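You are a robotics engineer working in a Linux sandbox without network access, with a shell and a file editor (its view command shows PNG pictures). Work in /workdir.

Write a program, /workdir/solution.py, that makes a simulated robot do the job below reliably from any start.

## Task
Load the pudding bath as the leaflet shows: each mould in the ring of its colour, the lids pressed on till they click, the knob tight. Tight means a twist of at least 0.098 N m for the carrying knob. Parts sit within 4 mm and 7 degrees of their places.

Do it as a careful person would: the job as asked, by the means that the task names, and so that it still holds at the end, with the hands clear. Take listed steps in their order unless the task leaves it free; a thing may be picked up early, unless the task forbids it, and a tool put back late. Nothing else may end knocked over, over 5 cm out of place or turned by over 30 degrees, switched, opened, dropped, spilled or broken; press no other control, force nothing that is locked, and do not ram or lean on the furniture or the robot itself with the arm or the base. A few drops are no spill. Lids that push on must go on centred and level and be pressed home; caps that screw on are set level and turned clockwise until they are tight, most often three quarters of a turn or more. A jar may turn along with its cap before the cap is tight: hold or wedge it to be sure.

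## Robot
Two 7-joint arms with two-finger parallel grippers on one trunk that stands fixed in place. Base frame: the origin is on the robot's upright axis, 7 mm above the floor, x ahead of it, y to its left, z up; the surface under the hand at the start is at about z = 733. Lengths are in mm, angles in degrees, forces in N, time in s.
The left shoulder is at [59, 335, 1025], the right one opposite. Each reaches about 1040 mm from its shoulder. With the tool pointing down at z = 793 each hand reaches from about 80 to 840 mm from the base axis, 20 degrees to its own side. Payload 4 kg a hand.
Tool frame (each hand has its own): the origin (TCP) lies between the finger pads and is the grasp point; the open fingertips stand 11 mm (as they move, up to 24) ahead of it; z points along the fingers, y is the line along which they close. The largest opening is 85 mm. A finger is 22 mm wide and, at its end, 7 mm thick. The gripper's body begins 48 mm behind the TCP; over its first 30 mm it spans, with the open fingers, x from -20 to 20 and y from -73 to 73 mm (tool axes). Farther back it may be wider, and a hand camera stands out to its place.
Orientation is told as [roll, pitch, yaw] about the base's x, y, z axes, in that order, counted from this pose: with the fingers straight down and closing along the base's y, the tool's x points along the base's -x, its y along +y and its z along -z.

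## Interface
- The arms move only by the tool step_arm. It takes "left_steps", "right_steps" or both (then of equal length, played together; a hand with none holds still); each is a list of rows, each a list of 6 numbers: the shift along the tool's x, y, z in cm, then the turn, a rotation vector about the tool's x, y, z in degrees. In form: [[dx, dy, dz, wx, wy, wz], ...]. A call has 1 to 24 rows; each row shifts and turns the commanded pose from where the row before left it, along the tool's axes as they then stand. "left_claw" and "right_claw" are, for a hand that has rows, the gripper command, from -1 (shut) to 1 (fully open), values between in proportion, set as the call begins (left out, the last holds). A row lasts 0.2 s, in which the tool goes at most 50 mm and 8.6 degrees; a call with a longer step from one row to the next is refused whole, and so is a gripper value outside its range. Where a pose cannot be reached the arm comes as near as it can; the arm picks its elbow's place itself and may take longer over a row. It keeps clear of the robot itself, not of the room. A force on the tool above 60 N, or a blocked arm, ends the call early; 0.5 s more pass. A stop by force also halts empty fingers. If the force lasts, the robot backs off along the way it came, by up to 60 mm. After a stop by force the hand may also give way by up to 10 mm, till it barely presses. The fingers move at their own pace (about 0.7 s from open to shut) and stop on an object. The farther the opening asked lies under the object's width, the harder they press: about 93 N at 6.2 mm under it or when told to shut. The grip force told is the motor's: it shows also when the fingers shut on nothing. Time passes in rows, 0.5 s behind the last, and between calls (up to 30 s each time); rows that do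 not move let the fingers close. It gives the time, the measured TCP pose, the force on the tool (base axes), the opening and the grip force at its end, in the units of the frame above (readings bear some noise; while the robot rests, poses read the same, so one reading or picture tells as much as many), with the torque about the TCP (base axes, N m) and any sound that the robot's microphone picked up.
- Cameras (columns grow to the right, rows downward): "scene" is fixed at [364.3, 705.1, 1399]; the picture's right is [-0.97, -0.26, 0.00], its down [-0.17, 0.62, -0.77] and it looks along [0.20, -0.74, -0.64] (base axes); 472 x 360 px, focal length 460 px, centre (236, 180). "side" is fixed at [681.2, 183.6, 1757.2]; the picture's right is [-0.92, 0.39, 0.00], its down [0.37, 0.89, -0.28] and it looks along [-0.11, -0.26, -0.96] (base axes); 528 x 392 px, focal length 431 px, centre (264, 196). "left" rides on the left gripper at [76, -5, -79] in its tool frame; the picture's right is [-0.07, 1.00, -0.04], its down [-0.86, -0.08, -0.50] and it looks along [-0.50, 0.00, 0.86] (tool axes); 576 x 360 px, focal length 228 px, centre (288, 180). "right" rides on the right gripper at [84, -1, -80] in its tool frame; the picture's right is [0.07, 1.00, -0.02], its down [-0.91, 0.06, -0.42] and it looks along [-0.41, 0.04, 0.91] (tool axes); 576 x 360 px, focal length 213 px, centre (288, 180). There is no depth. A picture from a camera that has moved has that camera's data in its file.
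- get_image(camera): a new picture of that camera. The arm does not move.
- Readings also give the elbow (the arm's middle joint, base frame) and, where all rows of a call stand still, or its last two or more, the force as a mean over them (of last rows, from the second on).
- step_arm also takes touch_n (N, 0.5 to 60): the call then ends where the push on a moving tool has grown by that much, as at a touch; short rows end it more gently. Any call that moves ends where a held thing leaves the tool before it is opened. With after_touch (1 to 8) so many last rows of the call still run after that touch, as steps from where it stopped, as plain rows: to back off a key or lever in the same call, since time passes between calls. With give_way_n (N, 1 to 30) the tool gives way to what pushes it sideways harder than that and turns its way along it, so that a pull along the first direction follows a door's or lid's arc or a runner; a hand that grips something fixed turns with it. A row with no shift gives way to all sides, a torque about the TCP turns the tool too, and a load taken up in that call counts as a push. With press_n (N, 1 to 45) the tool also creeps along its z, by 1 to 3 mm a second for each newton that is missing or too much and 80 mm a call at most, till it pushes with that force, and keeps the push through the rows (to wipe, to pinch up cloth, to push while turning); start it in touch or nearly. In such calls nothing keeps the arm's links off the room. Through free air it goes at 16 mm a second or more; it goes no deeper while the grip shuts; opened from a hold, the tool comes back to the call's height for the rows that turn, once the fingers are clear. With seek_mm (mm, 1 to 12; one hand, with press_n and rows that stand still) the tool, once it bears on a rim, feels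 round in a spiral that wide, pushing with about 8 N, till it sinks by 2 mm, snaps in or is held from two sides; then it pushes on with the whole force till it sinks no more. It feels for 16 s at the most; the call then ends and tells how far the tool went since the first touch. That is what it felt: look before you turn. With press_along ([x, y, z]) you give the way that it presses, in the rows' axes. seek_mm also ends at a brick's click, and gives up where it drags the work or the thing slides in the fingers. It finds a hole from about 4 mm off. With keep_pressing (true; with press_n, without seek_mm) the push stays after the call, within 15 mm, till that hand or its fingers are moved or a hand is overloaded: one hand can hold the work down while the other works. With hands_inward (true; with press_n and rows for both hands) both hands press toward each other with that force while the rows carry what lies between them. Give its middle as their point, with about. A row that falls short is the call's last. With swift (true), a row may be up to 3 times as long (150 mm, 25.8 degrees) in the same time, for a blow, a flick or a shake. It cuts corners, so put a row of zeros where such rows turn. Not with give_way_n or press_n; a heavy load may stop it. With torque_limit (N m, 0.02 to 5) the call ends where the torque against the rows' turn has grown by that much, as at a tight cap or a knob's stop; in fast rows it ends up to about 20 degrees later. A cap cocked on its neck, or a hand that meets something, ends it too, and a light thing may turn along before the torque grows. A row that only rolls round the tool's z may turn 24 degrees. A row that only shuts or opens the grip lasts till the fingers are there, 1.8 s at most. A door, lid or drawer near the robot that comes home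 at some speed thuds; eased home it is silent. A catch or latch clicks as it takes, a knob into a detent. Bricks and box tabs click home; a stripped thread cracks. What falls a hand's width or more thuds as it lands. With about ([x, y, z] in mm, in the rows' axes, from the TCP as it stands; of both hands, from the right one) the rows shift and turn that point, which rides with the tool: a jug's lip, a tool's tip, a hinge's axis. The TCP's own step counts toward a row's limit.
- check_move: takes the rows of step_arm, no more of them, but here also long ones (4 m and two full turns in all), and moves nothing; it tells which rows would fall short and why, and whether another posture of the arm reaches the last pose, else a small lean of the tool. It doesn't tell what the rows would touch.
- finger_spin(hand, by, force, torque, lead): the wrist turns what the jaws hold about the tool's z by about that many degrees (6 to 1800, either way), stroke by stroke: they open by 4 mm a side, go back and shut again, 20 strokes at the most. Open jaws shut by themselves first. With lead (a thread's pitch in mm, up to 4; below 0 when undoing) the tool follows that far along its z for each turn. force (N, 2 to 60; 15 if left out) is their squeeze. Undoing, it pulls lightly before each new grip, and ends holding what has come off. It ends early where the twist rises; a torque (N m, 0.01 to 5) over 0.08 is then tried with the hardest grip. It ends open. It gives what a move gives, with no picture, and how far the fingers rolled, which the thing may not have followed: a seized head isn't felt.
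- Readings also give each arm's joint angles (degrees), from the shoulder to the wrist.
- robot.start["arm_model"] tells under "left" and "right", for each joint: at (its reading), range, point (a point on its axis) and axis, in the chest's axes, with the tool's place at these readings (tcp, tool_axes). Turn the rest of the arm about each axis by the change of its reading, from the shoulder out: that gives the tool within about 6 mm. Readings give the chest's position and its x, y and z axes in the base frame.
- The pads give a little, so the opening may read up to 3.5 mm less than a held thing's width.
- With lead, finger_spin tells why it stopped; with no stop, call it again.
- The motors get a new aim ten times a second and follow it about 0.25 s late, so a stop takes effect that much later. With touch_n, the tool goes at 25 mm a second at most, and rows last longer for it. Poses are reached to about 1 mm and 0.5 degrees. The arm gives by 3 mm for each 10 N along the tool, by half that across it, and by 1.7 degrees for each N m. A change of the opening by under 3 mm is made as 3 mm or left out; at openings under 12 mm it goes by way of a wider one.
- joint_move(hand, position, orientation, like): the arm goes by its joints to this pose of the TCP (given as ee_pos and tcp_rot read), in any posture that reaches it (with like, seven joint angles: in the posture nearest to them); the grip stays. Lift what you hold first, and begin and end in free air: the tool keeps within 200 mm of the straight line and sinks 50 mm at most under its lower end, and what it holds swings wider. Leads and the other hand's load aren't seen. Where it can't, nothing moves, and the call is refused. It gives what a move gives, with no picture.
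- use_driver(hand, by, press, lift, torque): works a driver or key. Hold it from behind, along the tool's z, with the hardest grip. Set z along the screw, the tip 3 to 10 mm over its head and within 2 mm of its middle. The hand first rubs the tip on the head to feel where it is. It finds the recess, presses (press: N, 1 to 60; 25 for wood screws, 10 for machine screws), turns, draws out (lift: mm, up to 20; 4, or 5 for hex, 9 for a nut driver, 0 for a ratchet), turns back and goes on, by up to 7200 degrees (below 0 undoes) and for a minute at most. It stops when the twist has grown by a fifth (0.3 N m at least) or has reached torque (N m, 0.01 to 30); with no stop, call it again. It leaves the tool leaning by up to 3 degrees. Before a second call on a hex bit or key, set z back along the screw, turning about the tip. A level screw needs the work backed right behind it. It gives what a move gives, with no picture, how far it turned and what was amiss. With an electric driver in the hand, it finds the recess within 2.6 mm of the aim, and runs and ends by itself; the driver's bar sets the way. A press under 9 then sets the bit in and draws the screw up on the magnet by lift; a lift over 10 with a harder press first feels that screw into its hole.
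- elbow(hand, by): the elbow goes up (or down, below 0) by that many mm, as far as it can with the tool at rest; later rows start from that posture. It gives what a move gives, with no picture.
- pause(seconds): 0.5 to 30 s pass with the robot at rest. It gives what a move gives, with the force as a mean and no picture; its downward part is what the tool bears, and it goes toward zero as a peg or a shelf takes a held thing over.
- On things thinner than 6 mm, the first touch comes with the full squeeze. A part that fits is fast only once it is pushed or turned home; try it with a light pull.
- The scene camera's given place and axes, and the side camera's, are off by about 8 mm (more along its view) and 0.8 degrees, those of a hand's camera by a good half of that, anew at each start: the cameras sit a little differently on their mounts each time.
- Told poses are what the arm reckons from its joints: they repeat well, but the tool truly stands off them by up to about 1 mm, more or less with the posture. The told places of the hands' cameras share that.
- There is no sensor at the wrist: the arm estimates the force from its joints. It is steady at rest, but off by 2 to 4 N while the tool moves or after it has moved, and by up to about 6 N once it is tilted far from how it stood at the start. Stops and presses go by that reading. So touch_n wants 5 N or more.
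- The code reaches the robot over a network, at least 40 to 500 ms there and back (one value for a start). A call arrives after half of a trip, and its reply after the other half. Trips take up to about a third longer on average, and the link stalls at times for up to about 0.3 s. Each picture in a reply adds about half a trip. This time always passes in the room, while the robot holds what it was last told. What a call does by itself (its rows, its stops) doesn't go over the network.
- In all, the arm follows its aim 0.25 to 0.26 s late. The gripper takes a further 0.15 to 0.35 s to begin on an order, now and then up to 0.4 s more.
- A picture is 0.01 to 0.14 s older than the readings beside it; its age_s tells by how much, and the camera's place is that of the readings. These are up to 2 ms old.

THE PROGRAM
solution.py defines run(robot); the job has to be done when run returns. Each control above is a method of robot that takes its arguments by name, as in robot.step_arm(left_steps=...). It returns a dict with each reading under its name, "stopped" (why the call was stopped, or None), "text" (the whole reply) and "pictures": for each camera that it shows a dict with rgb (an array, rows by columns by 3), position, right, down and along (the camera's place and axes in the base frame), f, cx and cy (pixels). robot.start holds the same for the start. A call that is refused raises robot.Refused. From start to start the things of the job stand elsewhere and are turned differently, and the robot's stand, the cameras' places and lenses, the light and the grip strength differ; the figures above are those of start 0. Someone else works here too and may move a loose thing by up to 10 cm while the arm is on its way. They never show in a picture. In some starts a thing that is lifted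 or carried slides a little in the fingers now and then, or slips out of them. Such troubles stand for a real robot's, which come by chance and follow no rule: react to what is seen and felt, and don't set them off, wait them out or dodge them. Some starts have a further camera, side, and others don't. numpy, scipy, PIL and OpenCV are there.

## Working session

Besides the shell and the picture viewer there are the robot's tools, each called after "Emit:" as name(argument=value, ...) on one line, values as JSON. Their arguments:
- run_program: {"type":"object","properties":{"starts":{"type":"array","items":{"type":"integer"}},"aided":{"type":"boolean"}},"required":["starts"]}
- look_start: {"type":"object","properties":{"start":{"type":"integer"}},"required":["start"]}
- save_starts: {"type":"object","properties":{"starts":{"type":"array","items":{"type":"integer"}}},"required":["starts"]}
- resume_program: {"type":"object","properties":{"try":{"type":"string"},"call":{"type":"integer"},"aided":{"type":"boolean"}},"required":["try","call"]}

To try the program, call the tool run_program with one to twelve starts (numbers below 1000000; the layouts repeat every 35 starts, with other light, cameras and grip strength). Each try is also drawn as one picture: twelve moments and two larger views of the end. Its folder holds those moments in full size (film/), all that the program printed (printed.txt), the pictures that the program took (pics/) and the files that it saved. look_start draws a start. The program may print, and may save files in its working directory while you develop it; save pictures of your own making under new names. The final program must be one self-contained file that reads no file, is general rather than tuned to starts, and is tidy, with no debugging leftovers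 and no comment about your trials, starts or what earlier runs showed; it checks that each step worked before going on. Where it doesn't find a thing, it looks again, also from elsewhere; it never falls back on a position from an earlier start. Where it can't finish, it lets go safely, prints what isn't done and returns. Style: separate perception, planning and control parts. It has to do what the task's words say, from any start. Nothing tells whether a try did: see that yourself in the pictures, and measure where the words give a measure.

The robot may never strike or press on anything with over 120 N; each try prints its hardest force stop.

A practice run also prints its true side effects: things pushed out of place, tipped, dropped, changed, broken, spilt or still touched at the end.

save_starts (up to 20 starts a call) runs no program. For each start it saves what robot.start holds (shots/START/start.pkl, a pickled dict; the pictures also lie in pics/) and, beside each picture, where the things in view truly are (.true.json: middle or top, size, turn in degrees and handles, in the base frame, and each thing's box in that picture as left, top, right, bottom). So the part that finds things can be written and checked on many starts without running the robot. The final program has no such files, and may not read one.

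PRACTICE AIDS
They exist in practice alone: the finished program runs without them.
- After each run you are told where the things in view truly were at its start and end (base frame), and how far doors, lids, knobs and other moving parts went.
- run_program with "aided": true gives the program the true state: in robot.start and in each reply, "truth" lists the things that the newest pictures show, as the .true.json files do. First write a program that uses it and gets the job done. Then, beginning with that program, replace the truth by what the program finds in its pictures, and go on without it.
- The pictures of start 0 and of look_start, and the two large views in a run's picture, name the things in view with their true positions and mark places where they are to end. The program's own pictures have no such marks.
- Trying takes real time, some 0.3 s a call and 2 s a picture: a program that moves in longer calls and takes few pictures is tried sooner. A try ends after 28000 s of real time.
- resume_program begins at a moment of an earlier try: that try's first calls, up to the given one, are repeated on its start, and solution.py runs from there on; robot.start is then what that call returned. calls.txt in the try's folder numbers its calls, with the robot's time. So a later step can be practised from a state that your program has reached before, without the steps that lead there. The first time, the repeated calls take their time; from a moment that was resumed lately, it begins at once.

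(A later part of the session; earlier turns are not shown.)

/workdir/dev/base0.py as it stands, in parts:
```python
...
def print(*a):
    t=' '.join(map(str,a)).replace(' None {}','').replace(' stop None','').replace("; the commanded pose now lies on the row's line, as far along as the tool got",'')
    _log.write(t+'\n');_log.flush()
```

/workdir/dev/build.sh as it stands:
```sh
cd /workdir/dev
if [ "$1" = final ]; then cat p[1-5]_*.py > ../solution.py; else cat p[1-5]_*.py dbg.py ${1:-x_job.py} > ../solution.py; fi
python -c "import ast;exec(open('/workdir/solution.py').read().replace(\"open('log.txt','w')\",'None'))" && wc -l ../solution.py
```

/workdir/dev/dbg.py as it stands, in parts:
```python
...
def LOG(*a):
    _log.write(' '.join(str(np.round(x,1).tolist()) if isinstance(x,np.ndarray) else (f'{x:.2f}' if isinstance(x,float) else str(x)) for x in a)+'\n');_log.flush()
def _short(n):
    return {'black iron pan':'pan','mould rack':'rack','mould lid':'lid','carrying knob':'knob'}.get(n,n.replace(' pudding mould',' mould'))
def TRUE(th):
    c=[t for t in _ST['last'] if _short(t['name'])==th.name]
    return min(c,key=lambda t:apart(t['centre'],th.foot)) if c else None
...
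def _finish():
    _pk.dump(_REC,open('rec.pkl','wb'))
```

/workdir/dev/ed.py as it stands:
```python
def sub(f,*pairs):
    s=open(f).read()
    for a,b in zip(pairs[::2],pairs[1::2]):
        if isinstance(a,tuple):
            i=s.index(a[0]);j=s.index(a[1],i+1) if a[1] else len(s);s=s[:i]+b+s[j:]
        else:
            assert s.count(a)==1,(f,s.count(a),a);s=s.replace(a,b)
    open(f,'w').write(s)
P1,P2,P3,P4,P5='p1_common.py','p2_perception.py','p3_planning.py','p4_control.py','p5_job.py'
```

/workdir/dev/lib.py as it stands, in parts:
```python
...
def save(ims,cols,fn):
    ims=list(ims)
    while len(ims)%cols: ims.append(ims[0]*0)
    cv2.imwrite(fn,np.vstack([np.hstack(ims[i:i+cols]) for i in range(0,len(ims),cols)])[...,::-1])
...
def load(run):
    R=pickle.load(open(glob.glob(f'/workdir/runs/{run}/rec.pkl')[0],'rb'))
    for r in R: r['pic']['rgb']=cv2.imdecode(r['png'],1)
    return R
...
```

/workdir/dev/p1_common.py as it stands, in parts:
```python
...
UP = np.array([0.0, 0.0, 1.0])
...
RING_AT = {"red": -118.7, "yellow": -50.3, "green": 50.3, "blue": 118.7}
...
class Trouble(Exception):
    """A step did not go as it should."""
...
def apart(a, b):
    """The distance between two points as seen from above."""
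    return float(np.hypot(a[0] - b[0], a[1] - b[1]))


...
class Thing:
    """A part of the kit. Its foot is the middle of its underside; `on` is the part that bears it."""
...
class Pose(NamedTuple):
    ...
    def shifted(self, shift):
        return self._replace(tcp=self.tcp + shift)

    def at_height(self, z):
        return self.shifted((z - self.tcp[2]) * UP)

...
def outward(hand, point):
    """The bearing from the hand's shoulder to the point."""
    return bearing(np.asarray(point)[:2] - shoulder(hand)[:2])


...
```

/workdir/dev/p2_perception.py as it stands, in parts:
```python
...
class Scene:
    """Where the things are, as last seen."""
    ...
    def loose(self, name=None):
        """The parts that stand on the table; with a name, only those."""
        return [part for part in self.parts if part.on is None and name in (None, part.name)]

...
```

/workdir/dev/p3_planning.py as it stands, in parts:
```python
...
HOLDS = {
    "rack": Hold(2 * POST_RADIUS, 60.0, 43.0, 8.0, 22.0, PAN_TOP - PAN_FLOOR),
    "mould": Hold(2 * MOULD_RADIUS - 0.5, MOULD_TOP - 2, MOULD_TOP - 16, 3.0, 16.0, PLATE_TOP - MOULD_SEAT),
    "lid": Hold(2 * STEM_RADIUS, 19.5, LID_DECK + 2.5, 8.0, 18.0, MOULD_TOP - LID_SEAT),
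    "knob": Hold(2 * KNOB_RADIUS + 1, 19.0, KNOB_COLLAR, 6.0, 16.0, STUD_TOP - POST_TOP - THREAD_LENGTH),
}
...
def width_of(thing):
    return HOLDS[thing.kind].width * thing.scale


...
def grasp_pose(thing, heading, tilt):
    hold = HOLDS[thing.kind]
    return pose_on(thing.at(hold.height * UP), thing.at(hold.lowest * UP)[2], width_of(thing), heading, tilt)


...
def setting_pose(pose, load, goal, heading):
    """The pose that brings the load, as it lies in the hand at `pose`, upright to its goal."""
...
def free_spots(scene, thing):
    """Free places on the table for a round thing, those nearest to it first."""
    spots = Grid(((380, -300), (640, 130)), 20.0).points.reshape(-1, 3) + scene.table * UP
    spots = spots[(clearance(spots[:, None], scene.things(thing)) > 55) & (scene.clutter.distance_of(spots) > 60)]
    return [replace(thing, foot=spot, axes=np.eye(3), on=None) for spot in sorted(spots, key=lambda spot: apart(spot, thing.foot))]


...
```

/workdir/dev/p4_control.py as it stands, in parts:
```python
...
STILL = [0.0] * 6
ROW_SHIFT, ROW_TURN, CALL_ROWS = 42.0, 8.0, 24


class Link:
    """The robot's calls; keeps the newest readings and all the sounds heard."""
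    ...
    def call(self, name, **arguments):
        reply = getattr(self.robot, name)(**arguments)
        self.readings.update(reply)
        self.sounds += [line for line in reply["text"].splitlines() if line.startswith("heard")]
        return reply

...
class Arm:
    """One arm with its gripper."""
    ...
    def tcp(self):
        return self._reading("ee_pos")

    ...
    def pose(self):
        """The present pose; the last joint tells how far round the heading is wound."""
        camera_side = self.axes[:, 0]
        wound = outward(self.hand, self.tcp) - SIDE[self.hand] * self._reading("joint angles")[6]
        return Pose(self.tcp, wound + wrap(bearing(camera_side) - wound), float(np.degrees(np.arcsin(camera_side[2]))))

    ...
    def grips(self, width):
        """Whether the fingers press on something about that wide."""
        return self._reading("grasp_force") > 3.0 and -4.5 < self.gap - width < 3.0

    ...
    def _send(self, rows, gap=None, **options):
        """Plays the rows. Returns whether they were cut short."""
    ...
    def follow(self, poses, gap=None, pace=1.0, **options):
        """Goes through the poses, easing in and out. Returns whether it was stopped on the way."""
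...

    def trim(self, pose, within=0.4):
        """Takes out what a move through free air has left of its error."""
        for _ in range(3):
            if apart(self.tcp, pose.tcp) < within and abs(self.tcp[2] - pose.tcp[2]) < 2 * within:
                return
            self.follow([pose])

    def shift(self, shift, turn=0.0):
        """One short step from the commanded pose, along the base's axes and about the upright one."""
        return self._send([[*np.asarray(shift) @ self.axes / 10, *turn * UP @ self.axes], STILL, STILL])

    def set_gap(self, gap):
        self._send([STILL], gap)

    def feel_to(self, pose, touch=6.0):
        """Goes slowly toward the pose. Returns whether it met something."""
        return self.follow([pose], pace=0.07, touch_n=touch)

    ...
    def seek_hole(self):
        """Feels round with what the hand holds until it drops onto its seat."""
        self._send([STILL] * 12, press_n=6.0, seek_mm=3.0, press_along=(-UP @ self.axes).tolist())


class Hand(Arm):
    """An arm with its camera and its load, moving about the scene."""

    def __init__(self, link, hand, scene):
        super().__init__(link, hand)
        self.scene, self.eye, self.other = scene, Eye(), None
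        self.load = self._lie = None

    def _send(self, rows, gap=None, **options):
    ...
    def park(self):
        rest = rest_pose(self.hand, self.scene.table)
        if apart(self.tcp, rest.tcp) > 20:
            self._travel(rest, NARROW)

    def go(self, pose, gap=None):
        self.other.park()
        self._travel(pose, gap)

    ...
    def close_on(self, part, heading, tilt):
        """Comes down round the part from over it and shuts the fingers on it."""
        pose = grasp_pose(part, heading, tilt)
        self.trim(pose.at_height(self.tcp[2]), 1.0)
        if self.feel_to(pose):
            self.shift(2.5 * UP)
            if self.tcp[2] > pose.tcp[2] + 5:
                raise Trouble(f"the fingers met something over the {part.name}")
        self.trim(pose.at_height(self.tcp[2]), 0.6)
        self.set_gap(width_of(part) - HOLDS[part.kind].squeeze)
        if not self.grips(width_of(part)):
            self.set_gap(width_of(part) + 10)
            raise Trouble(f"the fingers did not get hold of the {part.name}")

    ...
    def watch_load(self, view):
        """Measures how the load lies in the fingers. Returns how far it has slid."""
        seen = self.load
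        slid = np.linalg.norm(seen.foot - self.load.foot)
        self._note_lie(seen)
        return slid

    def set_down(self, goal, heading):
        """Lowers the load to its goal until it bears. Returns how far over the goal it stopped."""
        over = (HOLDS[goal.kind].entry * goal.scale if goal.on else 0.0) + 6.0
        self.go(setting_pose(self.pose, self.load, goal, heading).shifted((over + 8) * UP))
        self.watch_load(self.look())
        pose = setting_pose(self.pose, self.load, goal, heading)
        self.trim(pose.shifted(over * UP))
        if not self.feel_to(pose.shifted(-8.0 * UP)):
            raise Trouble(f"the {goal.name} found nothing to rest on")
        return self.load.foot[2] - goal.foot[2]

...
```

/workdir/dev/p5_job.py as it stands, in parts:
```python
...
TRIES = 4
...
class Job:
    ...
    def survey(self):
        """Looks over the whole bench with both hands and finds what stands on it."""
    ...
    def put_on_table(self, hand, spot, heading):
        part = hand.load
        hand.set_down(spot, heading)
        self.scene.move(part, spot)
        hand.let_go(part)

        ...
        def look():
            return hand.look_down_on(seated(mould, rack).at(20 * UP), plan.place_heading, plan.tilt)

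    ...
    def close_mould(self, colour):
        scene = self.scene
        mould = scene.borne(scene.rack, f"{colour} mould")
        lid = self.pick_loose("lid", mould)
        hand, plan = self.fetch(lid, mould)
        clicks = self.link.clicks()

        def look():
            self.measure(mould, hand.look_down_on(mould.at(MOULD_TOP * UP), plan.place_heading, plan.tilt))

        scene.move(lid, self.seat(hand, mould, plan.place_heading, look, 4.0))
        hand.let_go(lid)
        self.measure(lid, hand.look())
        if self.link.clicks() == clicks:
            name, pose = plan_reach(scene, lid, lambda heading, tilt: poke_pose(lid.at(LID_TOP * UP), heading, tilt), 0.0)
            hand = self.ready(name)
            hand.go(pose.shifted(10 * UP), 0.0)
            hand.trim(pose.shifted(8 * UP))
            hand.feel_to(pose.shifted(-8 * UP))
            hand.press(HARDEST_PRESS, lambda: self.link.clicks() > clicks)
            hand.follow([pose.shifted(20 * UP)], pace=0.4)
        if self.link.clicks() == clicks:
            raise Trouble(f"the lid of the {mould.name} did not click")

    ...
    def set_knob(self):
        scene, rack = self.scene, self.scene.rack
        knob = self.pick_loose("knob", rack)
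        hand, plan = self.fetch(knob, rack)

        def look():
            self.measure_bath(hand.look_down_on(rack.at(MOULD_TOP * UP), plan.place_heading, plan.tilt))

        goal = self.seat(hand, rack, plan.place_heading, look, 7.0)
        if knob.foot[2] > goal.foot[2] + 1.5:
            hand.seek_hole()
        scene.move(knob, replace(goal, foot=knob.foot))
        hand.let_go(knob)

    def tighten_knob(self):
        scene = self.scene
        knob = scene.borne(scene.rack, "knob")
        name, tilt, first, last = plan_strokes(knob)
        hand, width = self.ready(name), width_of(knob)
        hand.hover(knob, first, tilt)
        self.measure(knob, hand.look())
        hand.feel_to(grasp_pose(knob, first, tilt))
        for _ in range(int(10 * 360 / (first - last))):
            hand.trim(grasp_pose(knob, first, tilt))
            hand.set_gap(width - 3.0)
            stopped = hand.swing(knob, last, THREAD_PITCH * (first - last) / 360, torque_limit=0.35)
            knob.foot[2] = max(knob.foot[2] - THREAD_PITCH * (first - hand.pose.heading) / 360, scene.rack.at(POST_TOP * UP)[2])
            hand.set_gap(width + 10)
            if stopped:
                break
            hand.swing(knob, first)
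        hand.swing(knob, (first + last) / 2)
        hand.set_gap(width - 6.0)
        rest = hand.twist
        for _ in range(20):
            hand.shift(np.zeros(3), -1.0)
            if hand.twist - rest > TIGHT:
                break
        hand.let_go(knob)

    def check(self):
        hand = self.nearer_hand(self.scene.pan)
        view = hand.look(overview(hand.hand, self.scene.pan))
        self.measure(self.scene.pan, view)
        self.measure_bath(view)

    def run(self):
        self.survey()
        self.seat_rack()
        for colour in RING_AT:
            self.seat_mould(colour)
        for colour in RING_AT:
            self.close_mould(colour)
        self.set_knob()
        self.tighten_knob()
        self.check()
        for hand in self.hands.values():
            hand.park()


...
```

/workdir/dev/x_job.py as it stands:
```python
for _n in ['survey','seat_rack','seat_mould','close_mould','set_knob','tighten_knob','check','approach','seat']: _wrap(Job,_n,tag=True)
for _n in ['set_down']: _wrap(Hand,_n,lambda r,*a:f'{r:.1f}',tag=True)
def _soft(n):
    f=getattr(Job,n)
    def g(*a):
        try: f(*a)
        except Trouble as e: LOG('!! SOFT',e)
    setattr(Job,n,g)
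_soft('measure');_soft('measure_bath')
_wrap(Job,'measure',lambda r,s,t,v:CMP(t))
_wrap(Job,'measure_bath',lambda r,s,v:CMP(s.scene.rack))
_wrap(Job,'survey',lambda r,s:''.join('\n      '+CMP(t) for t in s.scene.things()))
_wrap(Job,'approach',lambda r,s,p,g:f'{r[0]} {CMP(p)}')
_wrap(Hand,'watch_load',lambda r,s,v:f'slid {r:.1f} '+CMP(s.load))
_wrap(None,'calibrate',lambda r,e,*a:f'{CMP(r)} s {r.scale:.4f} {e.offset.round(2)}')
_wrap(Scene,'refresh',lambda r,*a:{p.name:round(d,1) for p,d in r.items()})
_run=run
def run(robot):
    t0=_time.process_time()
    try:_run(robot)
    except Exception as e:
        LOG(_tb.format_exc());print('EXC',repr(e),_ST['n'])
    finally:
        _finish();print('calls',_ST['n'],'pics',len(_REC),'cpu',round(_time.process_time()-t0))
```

Emit:
resume_program(try="014_start1", call=184, aided=true)

```text
start 1: the program ran to its end; ended at 323 s after 5 calls; force stops 0; side effects: the hand isn't clear of wb lid; picture: runs/015_start1/film.png
truly, at the start (base frame, mm): black iron pan middle [650.0, -139.0, 753.0], turned -88.0 degrees; mould rack middle [769.0, -223.0, 780.0], turned -97.0 degrees; red pudding mould middle [547.0, -157.0, 758.0], turned -1.0 degrees; yellow pudding mould middle [753.0, 66.0, 758.0], turned 178.0 degrees; green pudding mould middle [478.0, -224.0, 758.0], turned -93.0 degrees; blue pudding mould middle [480.0, -402.0, 758.0], turned 151.0 degrees; mould lid middle [455.0, 85.0, 747.0], turned -6.0 degrees; mould lid middle [535.0, -288.0, 747.0], turned 176.0 degrees; mould lid middle [645.0, -369.0, 747.0], turned -97.0 degrees; mould lid middle [840.0, -399.0, 747.0], turned 18.0 degrees; carrying knob middle [581.0, 99.0, 747.0], turned 101.0 degrees; lime pick middle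 [535.0, -468.0, 767.0], turned -98.0 degrees; lime pick middle [589.0, -476.0, 767.0], turned -98.0 degrees; tasting spoon middle [529.0, -518.0, 780.0], turned -99.0 degrees; lime pick middle [642.0, -484.0, 767.0], turned -98.0 degrees; tasting spoon middle [582.0, -526.0, 780.0], turned -99.0 degrees
truly, at the end (base frame, mm): black iron pan middle [650.0, -139.0, 753.0], turned -88.0 degrees; mould rack middle [655.0, -142.0, 786.0], turned -88.0 degrees; red pudding mould middle [652.0, -32.0, 770.0], turned 5.0 degrees; yellow pudding mould middle [653.0, -94.0, 770.0], turned -156.0 degrees; green pudding mould middle [657.0, -189.0, 770.0], turned -64.0 degrees; blue pudding mould middle [658.0, -252.0, 770.0], turned 117.0 degrees; mould lid middle [652.0, -32.0, 800.0], turned -6.0 degrees; mould lid middle [654.0, -93.0, 801.0], turned -148.0 degrees; mould lid middle [645.0, -369.0, 747.0], turned -97.0 degrees; mould lid middle [840.0, -399.0, 747.0], turned 18.0 degrees; carrying knob middle [581.0, 99.0, 747.0], turned 101.0 degrees; leaflet middle [922.0, -163.0, 858.0], turned -94.0 degrees; lime pick middle [589.0, -476.0, 767.0], turned -98.0 degrees; lime pick middle [642.0, -484.0, 767.0], turned -98.0 degrees; lime pick middle [535.0, -468.0, 767.0], turned -98.0 degrees; spoon caddy middle [586.0, -498.0, 744.0], turned -99.0 degrees
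[('yellow', [650.0, -93.0, 770.0], 0), ('lid', [652.0, -92.0, 804.0], 0)]
[653.9 -93.1 824.9] [0.2 2.1 5. ] 321.2 None ['t: 321.2', "right joints allow a turn about the tool's z of: [220.0, -170.0]", 'the right tool went since the first touch: [0.8, -1.3, -3.0]']
[('yellow', [653.0, -94.0, 770.0], 0), ('lid', [654.0, -93.0, 801.0], 0)]
[('yellow', [653.0, -94.0, 770.0], 0), ('lid', [654.0, -93.0, 801.0], 0)]
[653.8 -93.2 824.9] [ 0.3  1.9 -0.1]
```

```bash
cd /workdir/dev; cat > x_e.py <<'EOF'
def T(link,h,near):
    r=link.call('get_image',camera=h)
    print([(_short(t['name'])[:6],t['centre'],t['tilt']) for t in r['truth'] if apart(t['centre'],near)<20],link.sounds)
def run(robot):
    link=Link(robot);a=Arm(link,'right');T(link,'right',a.tcp)
    a.set_gap(25);T(link,'right',a.tcp);print(a.tcp,a.force)
    p=a.pose;a.follow([p.shifted(30*UP)]);T(link,'right',a.tcp);a.set_gap(0);a.feel_to(p)
    print(a.tcp,a.force);T(link,'right',a.tcp)
    for i in range(7):
        a.shift(-3*UP);print(a.tcp,a.force,end=' ');T(link,'right',a.tcp)
    _finish()
EOF
sh build.sh x_e.py
```

```text
1439 ../solution.py
```

Emit:
resume_program(try="014_start1", call=184, aided=true)

```text
start 1: the program ran to its end; ended at 322 s after 22 calls; force stops 0; side effects: wb lid is still touched; picture: runs/016_start1/film.png
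truly, at the start (base frame, mm): black iron pan middle [650.0, -139.0, 753.0], turned -88.0 degrees; mould rack middle [769.0, -223.0, 780.0], turned -97.0 degrees; red pudding mould middle [547.0, -157.0, 758.0], turned -1.0 degrees; yellow pudding mould middle [753.0, 66.0, 758.0], turned 178.0 degrees; green pudding mould middle [478.0, -224.0, 758.0], turned -93.0 degrees; blue pudding mould middle [480.0, -402.0, 758.0], turned 151.0 degrees; mould lid middle [455.0, 85.0, 747.0], turned -6.0 degrees; mould lid middle [535.0, -288.0, 747.0], turned 176.0 degrees; mould lid middle [645.0, -369.0, 747.0], turned -97.0 degrees; mould lid middle [840.0, -399.0, 747.0], turned 18.0 degrees; carrying knob middle [581.0, 99.0, 747.0], turned 101.0 degrees; lime pick middle [535.0, -468.0, 767.0], turned -98.0 degrees; lime pick middle [589.0, -476.0, 767.0], turned -98.0 degrees; tasting spoon middle [529.0, -518.0, 780.0], turned -99.0 degrees; lime pick middle [642.0, -484.0, 767.0], turned -98.0 degrees; tasting spoon middle [582.0, -526.0, 780.0], turned -99.0 degrees
truly, at the end (base frame, mm): black iron pan middle [650.0, -139.0, 753.0], turned -88.0 degrees; mould rack middle [651.0, -140.0, 786.0], turned -88.0 degrees; red pudding mould middle [648.0, -30.0, 770.0], turned 6.0 degrees; yellow pudding mould middle [651.0, -93.0, 770.0], turned -168.0 degrees; green pudding mould middle [654.0, -187.0, 770.0], turned -64.0 degrees; blue pudding mould middle [655.0, -250.0, 770.0], turned 118.0 degrees; mould lid middle [648.0, -30.0, 800.0], turned -6.0 degrees; mould lid middle [652.0, -93.0, 800.0], turned -147.0 degrees; mould lid middle [645.0, -369.0, 747.0], turned -97.0 degrees; mould lid middle [840.0, -399.0, 747.0], turned 18.0 degrees; carrying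 knob middle [581.0, 99.0, 747.0], turned 101.0 degrees; leaflet middle [922.0, -163.0, 858.0], turned -94.0 degrees; lime pick middle [589.0, -476.0, 767.0], turned -98.0 degrees; lime pick middle [642.0, -484.0, 767.0], turned -98.0 degrees; lime pick middle [535.0, -468.0, 767.0], turned -98.0 degrees; spoon caddy middle [586.0, -498.0, 744.0], turned -99.0 degrees
[('yellow', [650.0, -93.0, 770.0], 0), ('lid', [652.0, -92.0, 804.0], 0)] []
[('yellow', [650.0, -93.0, 770.0], 0), ('lid', [650.0, -93.0, 801.0], 0)] []
[653.7 -91.3 828.7] [ 0.9  1.  -0.7]
[('yellow', [650.0, -93.0, 770.0], 0), ('lid', [650.0, -93.0, 801.0], 0)] []
[653.8 -91.  837.2] [-0.5 -0.2 -0.9]
[('yellow', [650.0, -93.0, 770.0], 0), ('lid', [650.0, -93.0, 801.0], 0)] []
[654.2 -90.9 837.1] [-1.2 -0.4  2.5] [('yellow', [650.0, -93.0, 770.0], 0), ('lid', [651.0, -93.0, 801.0], 0)] []
[654.2 -90.7 837. ] [-1.9 -1.   6.1] [('yellow', [650.0, -93.0, 770.0], 0), ('lid', [651.0, -93.0, 801.0], 0)] []
[654.2 -90.6 836.8] [-3.  -1.7 10.1] [('yellow', [650.0, -93.0, 770.0], 0), ('lid', [651.0, -93.0, 801.0], 0)] []
[654.5 -90.6 836.6] [-4.3 -2.5 14.3] [('yellow', [651.0, -93.0, 770.0], 0), ('lid', [651.0, -93.0, 801.0], 1)] []
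[654.2 -90.8 835.8] [-5.5 -2.9 17.5] [('yellow', [651.0, -93.0, 770.0], 1), ('lid', [651.0, -93.0, 800.0], 1)] ['heard: snap']
[654.4 -90.7 835.8] [-6.4 -3.6 21.8] [('yellow', [651.0, -93.0, 770.0], 1), ('lid', [651.0, -93.0, 800.0], 1)] ['heard: snap']
[654.6 -90.7 835.7] [-7.8 -3.3 25.6] [('yellow', [651.0, -93.0, 770.0], 1), ('lid', [651.0, -93.0, 800.0], 1)] ['heard: snap']
```

```bash
cd /workdir/dev; cat > v1.py <<'EOF'
from lib import *
ims=[]
for run in sys.argv[2:]:
    R=load(run)
    for i,r in enumerate(R):
        if re.search(sys.argv[1],r['tag']):
            im=r['pic']['rgb'][150:330,198:378].astype(np.float32);im=np.clip(im*150/np.median(r['pic']['rgb']),0,255).astype(np.uint8)
            im=cv2.resize(im,None,fx=1.2,fy=1.2,interpolation=cv2.INTER_CUBIC);cv2.putText(im,f"{run[4:]} {i}",(3,12),0,.4,(255,255,0));ims.append(im)
save(ims[:24],6,'a.png')
EOF
sed -i '1s/$/,re/' lib.py; python v1.py 'set_down:(.*mould|lid)' 014_start1 014_start3 014_start0 013_start0
```

```text
(no output)
```

View /workdir/dev/a.png

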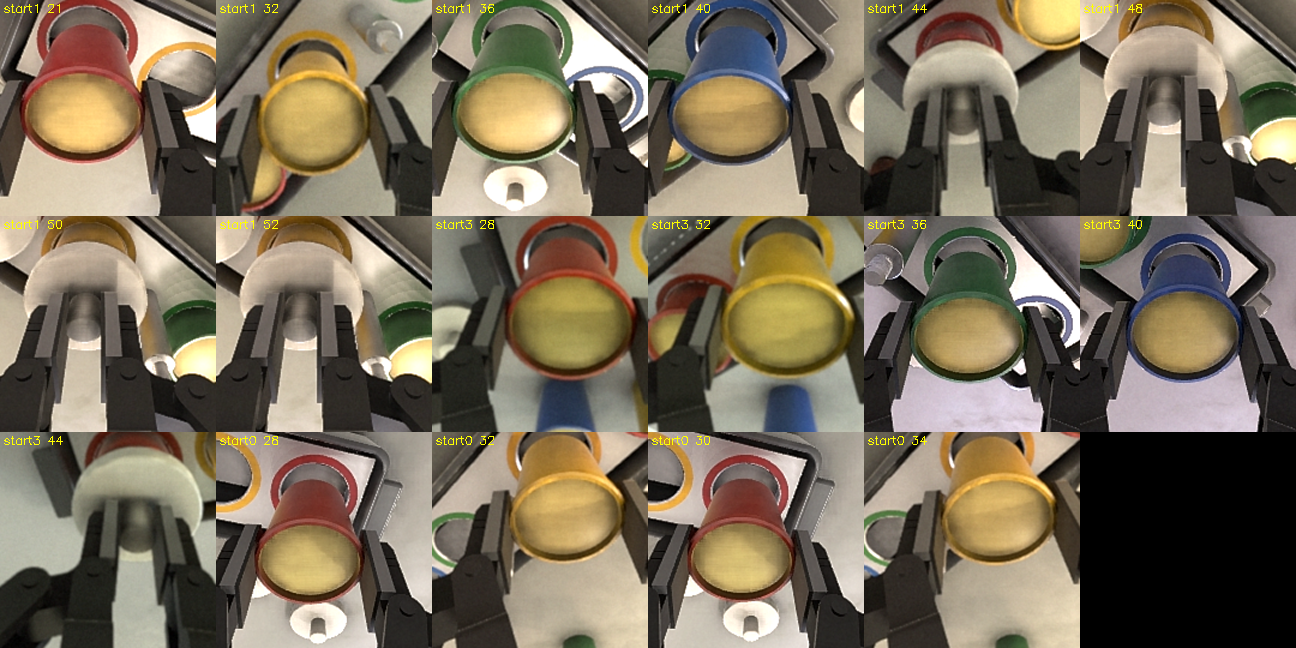

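```bash
cd /workdir/dev; python - <<'EOF'
from ed import *
sub(P4,('    def trim(self','    def shift(self'),'',
('    def feel_to(self','class Hand('),
'''    def descend(self, tcp, stages):
        """Feels its way down, taking out its error at each of these heights over tcp. Returns whether it met something.

        A touch counts once it is felt twice running, as the joints' friction can feign one.
        """
        return any(all(self.follow([self.pose._replace(tcp=tcp + height * UP)], pace=0.08, touch_n=TOUCH) for _ in range(2))
                   for height in stages)

    def press(self, most, done):
        """Pushes straight down, harder step by step, until done() or the force `most`; then lets up."""
        rest, gone, home = self.force, np.zeros(3), False
        while not home and (self.force - rest)[2] < most and gone[2] > -most:
            home = done()
            sideways = (self.force - rest) * [1, 1, 0]
            step = np.clip(0.2 * sideways, -1.0, 1.0) - 3.0 * UP
            gone += step
            if self.shift(step):
                return
        self.shift(-gone)


''',
'ROW_SHIFT, ROW_TURN, CALL_ROWS = 42.0, 8.0, 24\n','ROW_SHIFT, ROW_TURN, CALL_ROWS = 42.0, 8.0, 24\nTOUCH = 6.0\n',
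'        self._send([STILL], gap)\n','        self._send([STILL, STILL], gap)\n',
('        self.trim(pose.at_height(self.tcp[2]), 1.0)','        if not self.grips(width_of(part)):\n            self.set_gap'),
'''        if self.descend(pose.tcp, (self.tcp[2] - pose.tcp[2] - 8, 6, 0)):
            self.shift(2.5 * UP)
            if self.tcp[2] > pose.tcp[2] + 5:
                raise Trouble(f"the fingers met something over the {part.name}")
        self.set_gap(width_of(part) - HOLDS[part.kind].squeeze)
''',
('        self.go(setting_pose(self.pose, self.load, goal, heading).shifted((over + 8)','        return self.load.foot[2] - goal.foot[2]'),
'''        self.go(setting_pose(self.pose, self.load, goal, heading).shifted((over + 13) * UP))
        self.watch_load(self.look())
        self.follow([setting_pose(self.pose, self.load, goal, heading).shifted((over + 8) * UP)])
        if not self.descend(self.tcp + goal.foot - self.load.foot, (over + 3, over - 2, -8)):
            raise Trouble(f"the {goal.name} found nothing to rest on")
''')
sub(P3,'43.0, 8.0, 22.0,','43.0, 20.0, 22.0,','LID_DECK + 2.5, 8.0, 18.0','LID_DECK + 2.5, 20.0, 18.0')
sub(P5,'plan.place_heading, look, 4.0))','plan.place_heading, look, 8.0))',
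'''            hand.go(pose.shifted(10 * UP), 0.0)
            hand.trim(pose.shifted(8 * UP))
            hand.feel_to(pose.shifted(-8 * UP))
''','''            hand.go(pose.shifted(14 * UP), 0.0)
            hand.descend(pose.tcp, (8, -8))
''',
'''        if knob.foot[2] > goal.foot[2] + 1.5:
            hand.seek_hole()
''','',
'        hand.feel_to(grasp_pose(knob, first, tilt))\n','        hand.descend(grasp_pose(knob, first, tilt).tcp, (25, 6, 0))\n',
'            hand.trim(grasp_pose(knob, first, tilt))\n','',
('    def run(self):','def run(robot)'),
'''    def recover(self):
        """Frees the hands and lifts them clear."""
        for hand in self.hands.values():
            if hand.load:
                spot = free_spots(self.scene, hand.load)[0]
                self.put_on_table(hand, spot, outward(hand.hand, spot.foot))

    def attempt(self, step, *arguments):
        for number in range(TRIES):
            try:
                if number:
                    self.recover()
                if number or not self.surveys:
                    self.survey()
                return step(*arguments)
            except Trouble as trouble:
                print(f"Trying again: {trouble}.")
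        raise Trouble("gave up")

    def run(self):
        self.attempt(self.seat_rack)
        for colour in RING_AT:
            self.attempt(self.seat_mould, colour)
        for colour in RING_AT:
            self.attempt(self.close_mould, colour)
        self.attempt(self.set_knob)
        self.tighten_knob()
        self.check()
        for hand in self.hands.values():
            hand.park()


''')
sub('x_job.py',"_soft('measure');",'''def _tt(t,sc):
    n=_short(t['name']).split();return Thing(n[-1],np.r_[t['centre'][:2],sc.table],sc.scale,colour=n[0] if len(n)>1 else '')
_rf=Scene.refresh
def _refresh(s,v,about):
    r=_rf(s,v,about)
    for p in s.loose():
        t=TRUE(p)
        if p not in r and apart(p.foot,about)<1 and t and apart(t['centre'],about)<10 and t['tilt']<5:
            LOG('!! MISS',p.name,len(_REC)-1);r[p]=0.;p.foot=_tt(t,s).foot
    return r
Scene.refresh=_refresh
_soft('measure');''',"['survey',","['recover','survey',")
EOF
sh build.sh; cat > sm.sh <<'EOF'
for d in /workdir/runs/$1*; do echo "== $(basename $d)"; grep -E "!!|heard: [^s]|left the tool" $d/log.txt | cut -c1-${2:-130} | sed 's/is not where it should be//' | uniq -c; done
EOF
```

```text
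1468 ../solution.py
```

Emit:
run_program(starts=[0,1,2,3,4,5,6,7], aided=true)

```text
start 0: the program ran to its end; ended at 614 s after 338 calls; force stops 0; side effects: none; picture: runs/017_start0/film.png
truly, at the start (base frame, mm): black iron pan middle [628.0, 10.0, 752.0], turned -79.0 degrees; mould rack middle [752.0, -40.0, 778.0], turned 95.0 degrees; red pudding mould middle [581.0, -268.0, 756.0], turned -68.0 degrees; yellow pudding mould middle [433.0, -20.0, 756.0], turned -83.0 degrees; green pudding mould middle [399.0, 92.0, 756.0], turned 169.0 degrees; blue pudding mould middle [509.0, 135.0, 756.0], turned -50.0 degrees; mould lid middle [527.0, 289.0, 745.0], turned -3.0 degrees; mould lid middle [657.0, 248.0, 745.0], turned 160.0 degrees; mould lid middle [540.0, -86.0, 745.0], turned 82.0 degrees; mould lid middle [511.0, -168.0, 745.0], turned 150.0 degrees; carrying knob middle [806.0, -259.0, 746.0], turned -172.0 degrees; lime pick middle [635.0, -331.0, 768.0], turned -57.0 degrees; lime pick middle [587.0, -363.0, 768.0], turned -57.0 degrees; lime pick middle [682.0, -300.0, 768.0], turned -57.0 degrees; tasting spoon middle [616.0, -407.0, 781.0], turned -57.0 degrees; tasting spoon middle [664.0, -376.0, 781.0], turned -57.0 degrees
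truly, at the end (base frame, mm): black iron pan middle [628.0, 10.0, 752.0], turned -79.0 degrees; mould rack middle [625.0, 12.0, 784.0], turned 100.0 degrees; red pudding mould middle [645.0, -97.0, 768.0], turned -64.0 degrees; yellow pudding mould middle [633.0, -35.0, 768.0], turned -72.0 degrees; green pudding mould middle [616.0, 58.0, 768.0], turned 167.0 degrees; blue pudding mould middle [606.0, 122.0, 768.0], turned -58.0 degrees; mould lid middle [606.0, 122.0, 798.0], turned -18.0 degrees; mould lid middle [616.0, 58.0, 798.0], turned 131.0 degrees; mould lid middle [645.0, -97.0, 798.0], turned 76.0 degrees; mould lid middle [633.0, -35.0, 798.0], turned -173.0 degrees; carrying knob middle [625.0, 12.0, 831.0], turned 24.0 degrees; lime pick middle [587.0, -363.0, 768.0], turned -57.0 degrees; orange pudding pot middle [514.0, -510.0, 757.0], turned -81.0 degrees; tasting spoon middle [616.0, -407.0, 781.0], turned -57.0 degrees; lime pick middle [635.0, -331.0, 768.0], turned -57.0 degrees; tasting spoon middle [664.0, -376.0, 781.0], turned -57.0 degrees
calls 338 pics 63 cpu 17

start 1: the program ran to its end; ended at 670 s after 364 calls; force stops 0; side effects: none; picture: runs/017_start1/film.png
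truly, at the start (base frame, mm): black iron pan middle [650.0, -139.0, 753.0], turned -88.0 degrees; mould rack middle [769.0, -223.0, 780.0], turned -97.0 degrees; red pudding mould middle [547.0, -157.0, 758.0], turned -1.0 degrees; yellow pudding mould middle [753.0, 66.0, 758.0], turned 178.0 degrees; green pudding mould middle [478.0, -224.0, 758.0], turned -93.0 degrees; blue pudding mould middle [480.0, -402.0, 758.0], turned 151.0 degrees; mould lid middle [455.0, 85.0, 747.0], turned -6.0 degrees; mould lid middle [535.0, -288.0, 747.0], turned 176.0 degrees; mould lid middle [645.0, -369.0, 747.0], turned -97.0 degrees; mould lid middle [840.0, -399.0, 747.0], turned 18.0 degrees; carrying knob middle [581.0, 99.0, 747.0], turned 101.0 degrees; lime pick middle [535.0, -468.0, 767.0], turned -98.0 degrees; lime pick middle [589.0, -476.0, 767.0], turned -98.0 degrees; tasting spoon middle [529.0, -518.0, 780.0], turned -99.0 degrees; lime pick middle [642.0, -484.0, 767.0], turned -98.0 degrees; tasting spoon middle [582.0, -526.0, 780.0], turned -99.0 degrees
truly, at the end (base frame, mm): black iron pan middle [650.0, -139.0, 753.0], turned -88.0 degrees; mould rack middle [652.0, -138.0, 786.0], turned -89.0 degrees; red pudding mould middle [650.0, -27.0, 770.0], turned 2.0 degrees; yellow pudding mould middle [652.0, -90.0, 770.0], turned 145.0 degrees; green pudding mould middle [653.0, -184.0, 770.0], turned -66.0 degrees; blue pudding mould middle [655.0, -249.0, 770.0], turned 118.0 degrees; mould lid middle [650.0, -27.0, 800.0], turned -6.0 degrees; mould lid middle [652.0, -90.0, 800.0], turned -150.0 degrees; mould lid middle [653.0, -184.0, 800.0], turned -51.0 degrees; mould lid middle [655.0, -249.0, 800.0], turned 15.0 degrees; carrying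 knob middle [652.0, -138.0, 833.0], turned -55.0 degrees; lime pick middle [535.0, -468.0, 767.0], turned -98.0 degrees; tasting spoon middle [529.0, -518.0, 780.0], turned -99.0 degrees; lime pick middle [589.0, -476.0, 767.0], turned -98.0 degrees; tasting spoon middle [582.0, -526.0, 780.0], turned -99.0 degrees; spoon caddy middle [586.0, -498.0, 744.0], turned -99.0 degrees
Trying again: the yellow mould is not where it was.
calls 364 pics 73 cpu 18

start 2: the program ran to its end; ended at 224 s after 143 calls; force stops 0; side effects: none; picture: runs/017_start2/film.png
truly, at the start (base frame, mm): black iron pan middle [594.0, 108.0, 766.0], turned -85.0 degrees; mould rack middle [752.0, 146.0, 792.0], turned -84.0 degrees; red pudding mould middle [503.0, 58.0, 770.0], turned 2.0 degrees; yellow pudding mould middle [507.0, -29.0, 770.0], turned 164.0 degrees; green pudding mould middle [371.0, 290.0, 770.0], turned -5.0 degrees; blue pudding mould middle [430.0, 195.0, 770.0], turned 115.0 degrees; mould lid middle [733.0, 375.0, 759.0], turned 93.0 degrees; mould lid middle [550.0, 362.0, 759.0], turned -67.0 degrees; mould lid middle [526.0, -186.0, 759.0], turned 106.0 degrees; mould lid middle [703.0, -110.0, 759.0], turned 53.0 degrees; carrying knob middle [859.0, -116.0, 760.0], turned -39.0 degrees; lime pick middle [648.0, -235.0, 782.0], turned -82.0 degrees; tasting spoon middle [656.0, -287.0, 795.0], turned -82.0 degrees; lime pick middle [704.0, -227.0, 782.0], turned -82.0 degrees; tasting spoon middle [713.0, -279.0, 795.0], turned -82.0 degrees; orange pudding pot middle [569.0, -379.0, 772.0], turned -27.0 degrees
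truly, at the end (base frame, mm): black iron pan middle [594.0, 108.0, 766.0], turned -85.0 degrees; mould rack middle [594.0, 106.0, 798.0], turned -85.0 degrees; red pudding mould middle [585.0, 215.0, 782.0], turned 20.0 degrees; yellow pudding mould middle [590.0, 152.0, 782.0], turned 165.0 degrees; green pudding mould middle [371.0, 290.0, 770.0], turned -5.0 degrees; blue pudding mould middle [430.0, 195.0, 770.0], turned 115.0 degrees; mould lid middle [733.0, 375.0, 759.0], turned 93.0 degrees; mould lid middle [550.0, 362.0, 759.0], turned -67.0 degrees; mould lid middle [526.0, -186.0, 759.0], turned 106.0 degrees; mould lid middle [703.0, -110.0, 759.0], turned 53.0 degrees; carrying knob middle [859.0, -116.0, 760.0], turned -39.0 degrees; lime pick middle [648.0, -235.0, 782.0], turned -82.0 degrees; lime pick middle [704.0, -227.0, 782.0], turned -82.0 degrees; tasting spoon middle [656.0, -287.0, 795.0], turned -82.0 degrees; tasting spoon middle [713.0, -279.0, 795.0], turned -82.0 degrees; lime pick middle [761.0, -219.0, 782.0], turned -82.0 degrees
Trying again: no green mould is to be seen.
Trying again: no green mould is to be seen.
Trying again: no green mould is to be seen.
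Trying again: no green mould is to be seen.
EXC Trouble('gave up') 143
calls 143 pics 51 cpu 16

start 3: the program ran to its end; ended at 731 s after 371 calls; force stops 0; side effects: none; picture: runs/017_start3/film.png
truly, at the start (base frame, mm): black iron pan middle [698.0, 3.0, 771.0], turned -90.0 degrees; mould rack middle [838.0, -49.0, 801.0], turned -79.0 degrees; red pudding mould middle [533.0, -187.0, 776.0], turned -176.0 degrees; yellow pudding mould middle [545.0, 78.0, 776.0], turned -77.0 degrees; green pudding mould middle [496.0, -105.0, 776.0], turned -21.0 degrees; blue pudding mould middle [553.0, 160.0, 776.0], turned 118.0 degrees; mould lid middle [782.0, 275.0, 763.0], turned -169.0 degrees; mould lid middle [641.0, 231.0, 763.0], turned 90.0 degrees; mould lid middle [601.0, -86.0, 763.0], turned -50.0 degrees; mould lid middle [748.0, -258.0, 763.0], turned -31.0 degrees; carrying knob middle [662.0, -289.0, 764.0], turned -116.0 degrees; lime pick middle [647.0, -376.0, 783.0], turned -80.0 degrees; lime pick middle [699.0, -368.0, 783.0], turned -80.0 degrees; tasting spoon middle [655.0, -428.0, 796.0], turned -80.0 degrees; tasting spoon middle [709.0, -419.0, 796.0], turned -80.0 degrees; lime pick middle [754.0, -358.0, 783.0], turned -80.0 degrees
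truly, at the end (base frame, mm): black iron pan middle [698.0, 3.0, 771.0], turned -90.0 degrees; mould rack middle [698.0, 4.0, 807.0], turned -92.0 degrees; red pudding mould middle [702.0, 129.0, 790.0], turned -149.0 degrees; yellow pudding mould middle [700.0, 57.0, 790.0], turned -74.0 degrees; green pudding mould middle [697.0, -48.0, 790.0], turned -6.0 degrees; blue pudding mould middle [694.0, -120.0, 790.0], turned 111.0 degrees; mould lid middle [694.0, -120.0, 823.0], turned 155.0 degrees; mould lid middle [702.0, 129.0, 823.0], turned 81.0 degrees; mould lid middle [700.0, 57.0, 823.0], turned -46.0 degrees; mould lid middle [697.0, -48.0, 823.0], turned 45.0 degrees; carrying knob middle [698.0, 4.0, 860.0], turned 67.0 degrees; lime pick middle [699.0, -368.0, 783.0], turned -80.0 degrees; tasting spoon middle [709.0, -419.0, 796.0], turned -80.0 degrees; orange pudding pot middle [665.0, -551.0, 776.0], turned -107.0 degrees; spoon caddy middle [704.0, -391.0, 759.0], turned -80.0 degrees; lime pick middle [754.0, -358.0, 783.0], turned -80.0 degrees
calls 371 pics 63 cpu 16

start 4: the program ran to its end; ended at 328 s after 168 calls; force stops 0; side effects: none; picture: runs/017_start4/film.png
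truly, at the start (base frame, mm): black iron pan middle [670.0, -91.0, 768.0], turned -91.0 degrees; mould rack middle [774.0, -56.0, 797.0], turned -90.0 degrees; red pudding mould middle [525.0, -119.0, 773.0], turned 145.0 degrees; yellow pudding mould middle [517.0, -251.0, 773.0], turned 85.0 degrees; green pudding mould middle [526.0, -30.0, 773.0], turned -1.0 degrees; blue pudding mould middle [405.0, -63.0, 773.0], turned 159.0 degrees; mould lid middle [437.0, 107.0, 761.0], turned -33.0 degrees; mould lid middle [784.0, 164.0, 761.0], turned -180.0 degrees; mould lid middle [784.0, -282.0, 761.0], turned -17.0 degrees; mould lid middle [821.0, -378.0, 761.0], turned 46.0 degrees; carrying knob middle [693.0, -350.0, 761.0], turned -6.0 degrees; lime pick middle [609.0, -438.0, 780.0], turned -86.0 degrees; tasting spoon middle [613.0, -488.0, 793.0], turned -86.0 degrees; lime pick middle [663.0, -435.0, 780.0], turned -86.0 degrees; tasting spoon middle [667.0, -485.0, 793.0], turned -86.0 degrees; lime pick middle [717.0, -432.0, 780.0], turned -86.0 degrees
truly, at the end (base frame, mm): black iron pan middle [670.0, -91.0, 768.0], turned -91.0 degrees; mould rack middle [529.0, 31.0, 819.0], turned -2.0 degrees; red pudding mould middle [525.0, -119.0, 773.0], turned 145.0 degrees; yellow pudding mould middle [517.0, -251.0, 773.0], turned 85.0 degrees; green pudding mould middle [522.0, -42.0, 773.0], turned 10.0 degrees; blue pudding mould middle [405.0, -63.0, 773.0], turned 159.0 degrees; mould lid middle [437.0, 107.0, 761.0], turned -33.0 degrees; mould lid middle [784.0, 164.0, 761.0], turned -180.0 degrees; mould lid middle [784.0, -282.0, 761.0], turned -17.0 degrees; mould lid middle [821.0, -378.0, 761.0], turned 46.0 degrees; carrying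 knob middle [693.0, -350.0, 761.0], turned -6.0 degrees; lime pick middle [609.0, -438.0, 780.0], turned -86.0 degrees; tasting spoon middle [613.0, -488.0, 793.0], turned -86.0 degrees; lime pick middle [663.0, -435.0, 780.0], turned -86.0 degrees; tasting spoon middle [667.0, -485.0, 793.0], turned -86.0 degrees; orange pudding pot middle [567.0, -601.0, 774.0], turned -53.0 degrees
Trying again: the rack does not go onto the pan.
Trying again: the views of the rack do not agree.
Trying again: the views of the rack do not agree.
Trying again: the views of the rack do not agree.
EXC Trouble('gave up') 168
calls 168 pics 66 cpu 18

start 5: the program ran to its end; ended at 343 s after 201 calls; force stops 0; side effects: wb red is still touched; picture: runs/017_start5/film.png
truly, at the start (base frame, mm): black iron pan middle [683.0, 43.0, 757.0], turned -97.0 degrees; mould rack middle [789.0, 8.0, 784.0], turned -99.0 degrees; red pudding mould middle [448.0, 19.0, 762.0], turned -11.0 degrees; yellow pudding mould middle [584.0, 50.0, 762.0], turned 91.0 degrees; green pudding mould middle [672.0, -184.0, 762.0], turned 72.0 degrees; blue pudding mould middle [564.0, -159.0, 762.0], turned 28.0 degrees; mould lid middle [431.0, 199.0, 750.0], turned 1.0 degrees; mould lid middle [562.0, 207.0, 750.0], turned 75.0 degrees; mould lid middle [471.0, -73.0, 750.0], turned 139.0 degrees; mould lid middle [588.0, -234.0, 750.0], turned -109.0 degrees; carrying knob middle [590.0, -39.0, 751.0], turned -8.0 degrees; lime pick middle [587.0, -339.0, 772.0], turned -96.0 degrees; tasting spoon middle [583.0, -390.0, 785.0], turned -96.0 degrees; lime pick middle [642.0, -344.0, 772.0], turned -96.0 degrees; tasting spoon middle [638.0, -396.0, 785.0], turned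 -96.0 degrees; lime pick middle [697.0, -350.0, 772.0], turned -96.0 degrees
truly, at the end (base frame, mm): black iron pan middle [683.0, 43.0, 757.0], turned -97.0 degrees; mould rack middle [769.0, 13.0, 784.0], turned -98.0 degrees; red pudding mould middle [723.0, 145.0, 817.0], turned 61.0 degrees; yellow pudding mould middle [584.0, 50.0, 762.0], turned 91.0 degrees; green pudding mould middle [672.0, -184.0, 762.0], turned 72.0 degrees; blue pudding mould middle [564.0, -159.0, 762.0], turned 28.0 degrees; mould lid middle [431.0, 199.0, 750.0], turned 1.0 degrees; mould lid middle [562.0, 207.0, 750.0], turned 75.0 degrees; mould lid middle [471.0, -73.0, 750.0], turned 139.0 degrees; mould lid middle [588.0, -234.0, 750.0], turned -109.0 degrees; carrying knob middle [590.0, -39.0, 751.0], turned -8.0 degrees; leaflet middle [952.0, 54.0, 867.0], turned -93.0 degrees; orange pudding pot middle [478.0, -504.0, 765.0], turned -115.0 degrees; lime pick middle [587.0, -339.0, 772.0], turned -96.0 degrees; tasting spoon middle [638.0, -396.0, 785.0], turned -96.0 degrees; lime pick middle [642.0, -344.0, 772.0], turned -96.0 degrees
Trying again: the rack slipped out of the fingers.
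Trying again: the red mould found nothing to rest on.
Trying again: the red mould found nothing to rest on.
Trying again: the red mould found nothing to rest on.
Trying again: the red mould found nothing to rest on.
EXC Trouble('gave up') 201
calls 201 pics 65 cpu 18

start 6: the program ran to its end; ended at 691 s after 371 calls; force stops 0; side effects: none; picture: runs/017_start6/film.png
truly, at the start (base frame, mm): black iron pan middle [641.0, 24.0, 760.0], turned -80.0 degrees; mould rack middle [757.0, 21.0, 786.0], turned -85.0 degrees; red pudding mould middle [445.0, 55.0, 764.0], turned 95.0 degrees; yellow pudding mould middle [629.0, 284.0, 764.0], turned 29.0 degrees; green pudding mould middle [493.0, -160.0, 764.0], turned -171.0 degrees; blue pudding mould middle [378.0, -68.0, 764.0], turned 70.0 degrees; mould lid middle [496.0, 169.0, 753.0], turned 94.0 degrees; mould lid middle [739.0, 217.0, 753.0], turned -153.0 degrees; mould lid middle [689.0, -205.0, 753.0], turned 146.0 degrees; mould lid middle [508.0, -90.0, 753.0], turned 34.0 degrees; carrying knob middle [529.0, 25.0, 754.0], turned 78.0 degrees; lime pick middle [573.0, -290.0, 774.0], turned -118.0 degrees; tasting spoon middle [548.0, -338.0, 787.0], turned -118.0 degrees; lime pick middle [621.0, -316.0, 774.0], turned -118.0 degrees; tasting spoon middle [596.0, -363.0, 787.0], turned -118.0 degrees; lime pick middle [669.0, -341.0, 774.0], turned -118.0 degrees
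truly, at the end (base frame, mm): black iron pan middle [641.0, 24.0, 760.0], turned -80.0 degrees; mould rack middle [640.0, 24.0, 792.0], turned -82.0 degrees; red pudding mould middle [624.0, 133.0, 776.0], turned 110.0 degrees; yellow pudding mould middle [633.0, 70.0, 776.0], turned -2.0 degrees; green pudding mould middle [647.0, -23.0, 776.0], turned -135.0 degrees; blue pudding mould middle [656.0, -85.0, 776.0], turned 100.0 degrees; mould lid middle [624.0, 133.0, 806.0], turned 93.0 degrees; mould lid middle [633.0, 70.0, 806.0], turned -127.0 degrees; mould lid middle [656.0, -85.0, 806.0], turned 155.0 degrees; mould lid middle [647.0, -23.0, 806.0], turned 61.0 degrees; carrying knob middle [640.0, 24.0, 839.0], turned 67.0 degrees; orange pudding pot middle [453.0, -502.0, 769.0], turned -74.0 degrees; tasting spoon middle [548.0, -338.0, 787.0], turned -118.0 degrees; tasting spoon middle [596.0, -363.0, 787.0], turned -118.0 degrees; lime pick middle [573.0, -290.0, 774.0], turned -118.0 degrees; lime pick middle [621.0, -316.0, 774.0], turned -118.0 degrees
calls 371 pics 63 cpu 16

start 7: the program ran to its end; ended at 675 s after 346 calls; force stops 0; side effects: none; picture: runs/017_start7/film.png
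truly, at the start (base frame, mm): black iron pan middle [677.0, 49.0, 767.0], turned -99.0 degrees; mould rack middle [813.0, 30.0, 796.0], turned -90.0 degrees; red pudding mould middle [831.0, -242.0, 772.0], turned -89.0 degrees; yellow pudding mould middle [464.0, -35.0, 772.0], turned 122.0 degrees; green pudding mould middle [509.0, 167.0, 772.0], turned -149.0 degrees; blue pudding mould middle [527.0, 65.0, 772.0], turned -90.0 degrees; mould lid middle [763.0, -190.0, 759.0], turned 116.0 degrees; mould lid middle [777.0, 270.0, 759.0], turned -150.0 degrees; mould lid middle [532.0, -241.0, 759.0], turned -5.0 degrees; mould lid middle [510.0, -115.0, 759.0], turned -128.0 degrees; carrying knob middle [545.0, 272.0, 760.0], turned 148.0 degrees; tasting spoon middle [619.0, -317.0, 794.0], turned -120.0 degrees; lime pick middle [647.0, -268.0, 781.0], turned -120.0 degrees; tasting spoon middle [668.0, -345.0, 794.0], turned -120.0 degrees; lime pick middle [694.0, -299.0, 781.0], turned -120.0 degrees; spoon caddy middle [683.0, -320.0, 756.0], turned -120.0 degrees
truly, at the end (base frame, mm): black iron pan middle [677.0, 49.0, 767.0], turned -99.0 degrees; mould rack middle [676.0, 48.0, 802.0], turned -100.0 degrees; red pudding mould middle [698.0, 167.0, 785.0], turned -28.0 degrees; yellow pudding mould middle [686.0, 97.0, 785.0], turned 112.0 degrees; green pudding mould middle [668.0, -3.0, 785.0], turned -177.0 degrees; blue pudding mould middle [655.0, -72.0, 785.0], turned -97.0 degrees; mould lid middle [668.0, -3.0, 818.0], turned 173.0 degrees; mould lid middle [698.0, 167.0, 818.0], turned -180.0 degrees; mould lid middle [655.0, -72.0, 818.0], turned -12.0 degrees; mould lid middle [686.0, 97.0, 818.0], turned -134.0 degrees; carrying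 knob middle [676.0, 48.0, 858.0], turned 112.0 degrees; orange pudding pot middle [549.0, -496.0, 773.0], turned -51.0 degrees; tasting spoon middle [619.0, -317.0, 794.0], turned -120.0 degrees; tasting spoon middle [668.0, -345.0, 794.0], turned -120.0 degrees; lime pick middle [647.0, -268.0, 781.0], turned -120.0 degrees; pink pudding pot middle [562.0, -643.0, 773.0], turned -42.0 degrees
calls 346 pics 63 cpu 16
```

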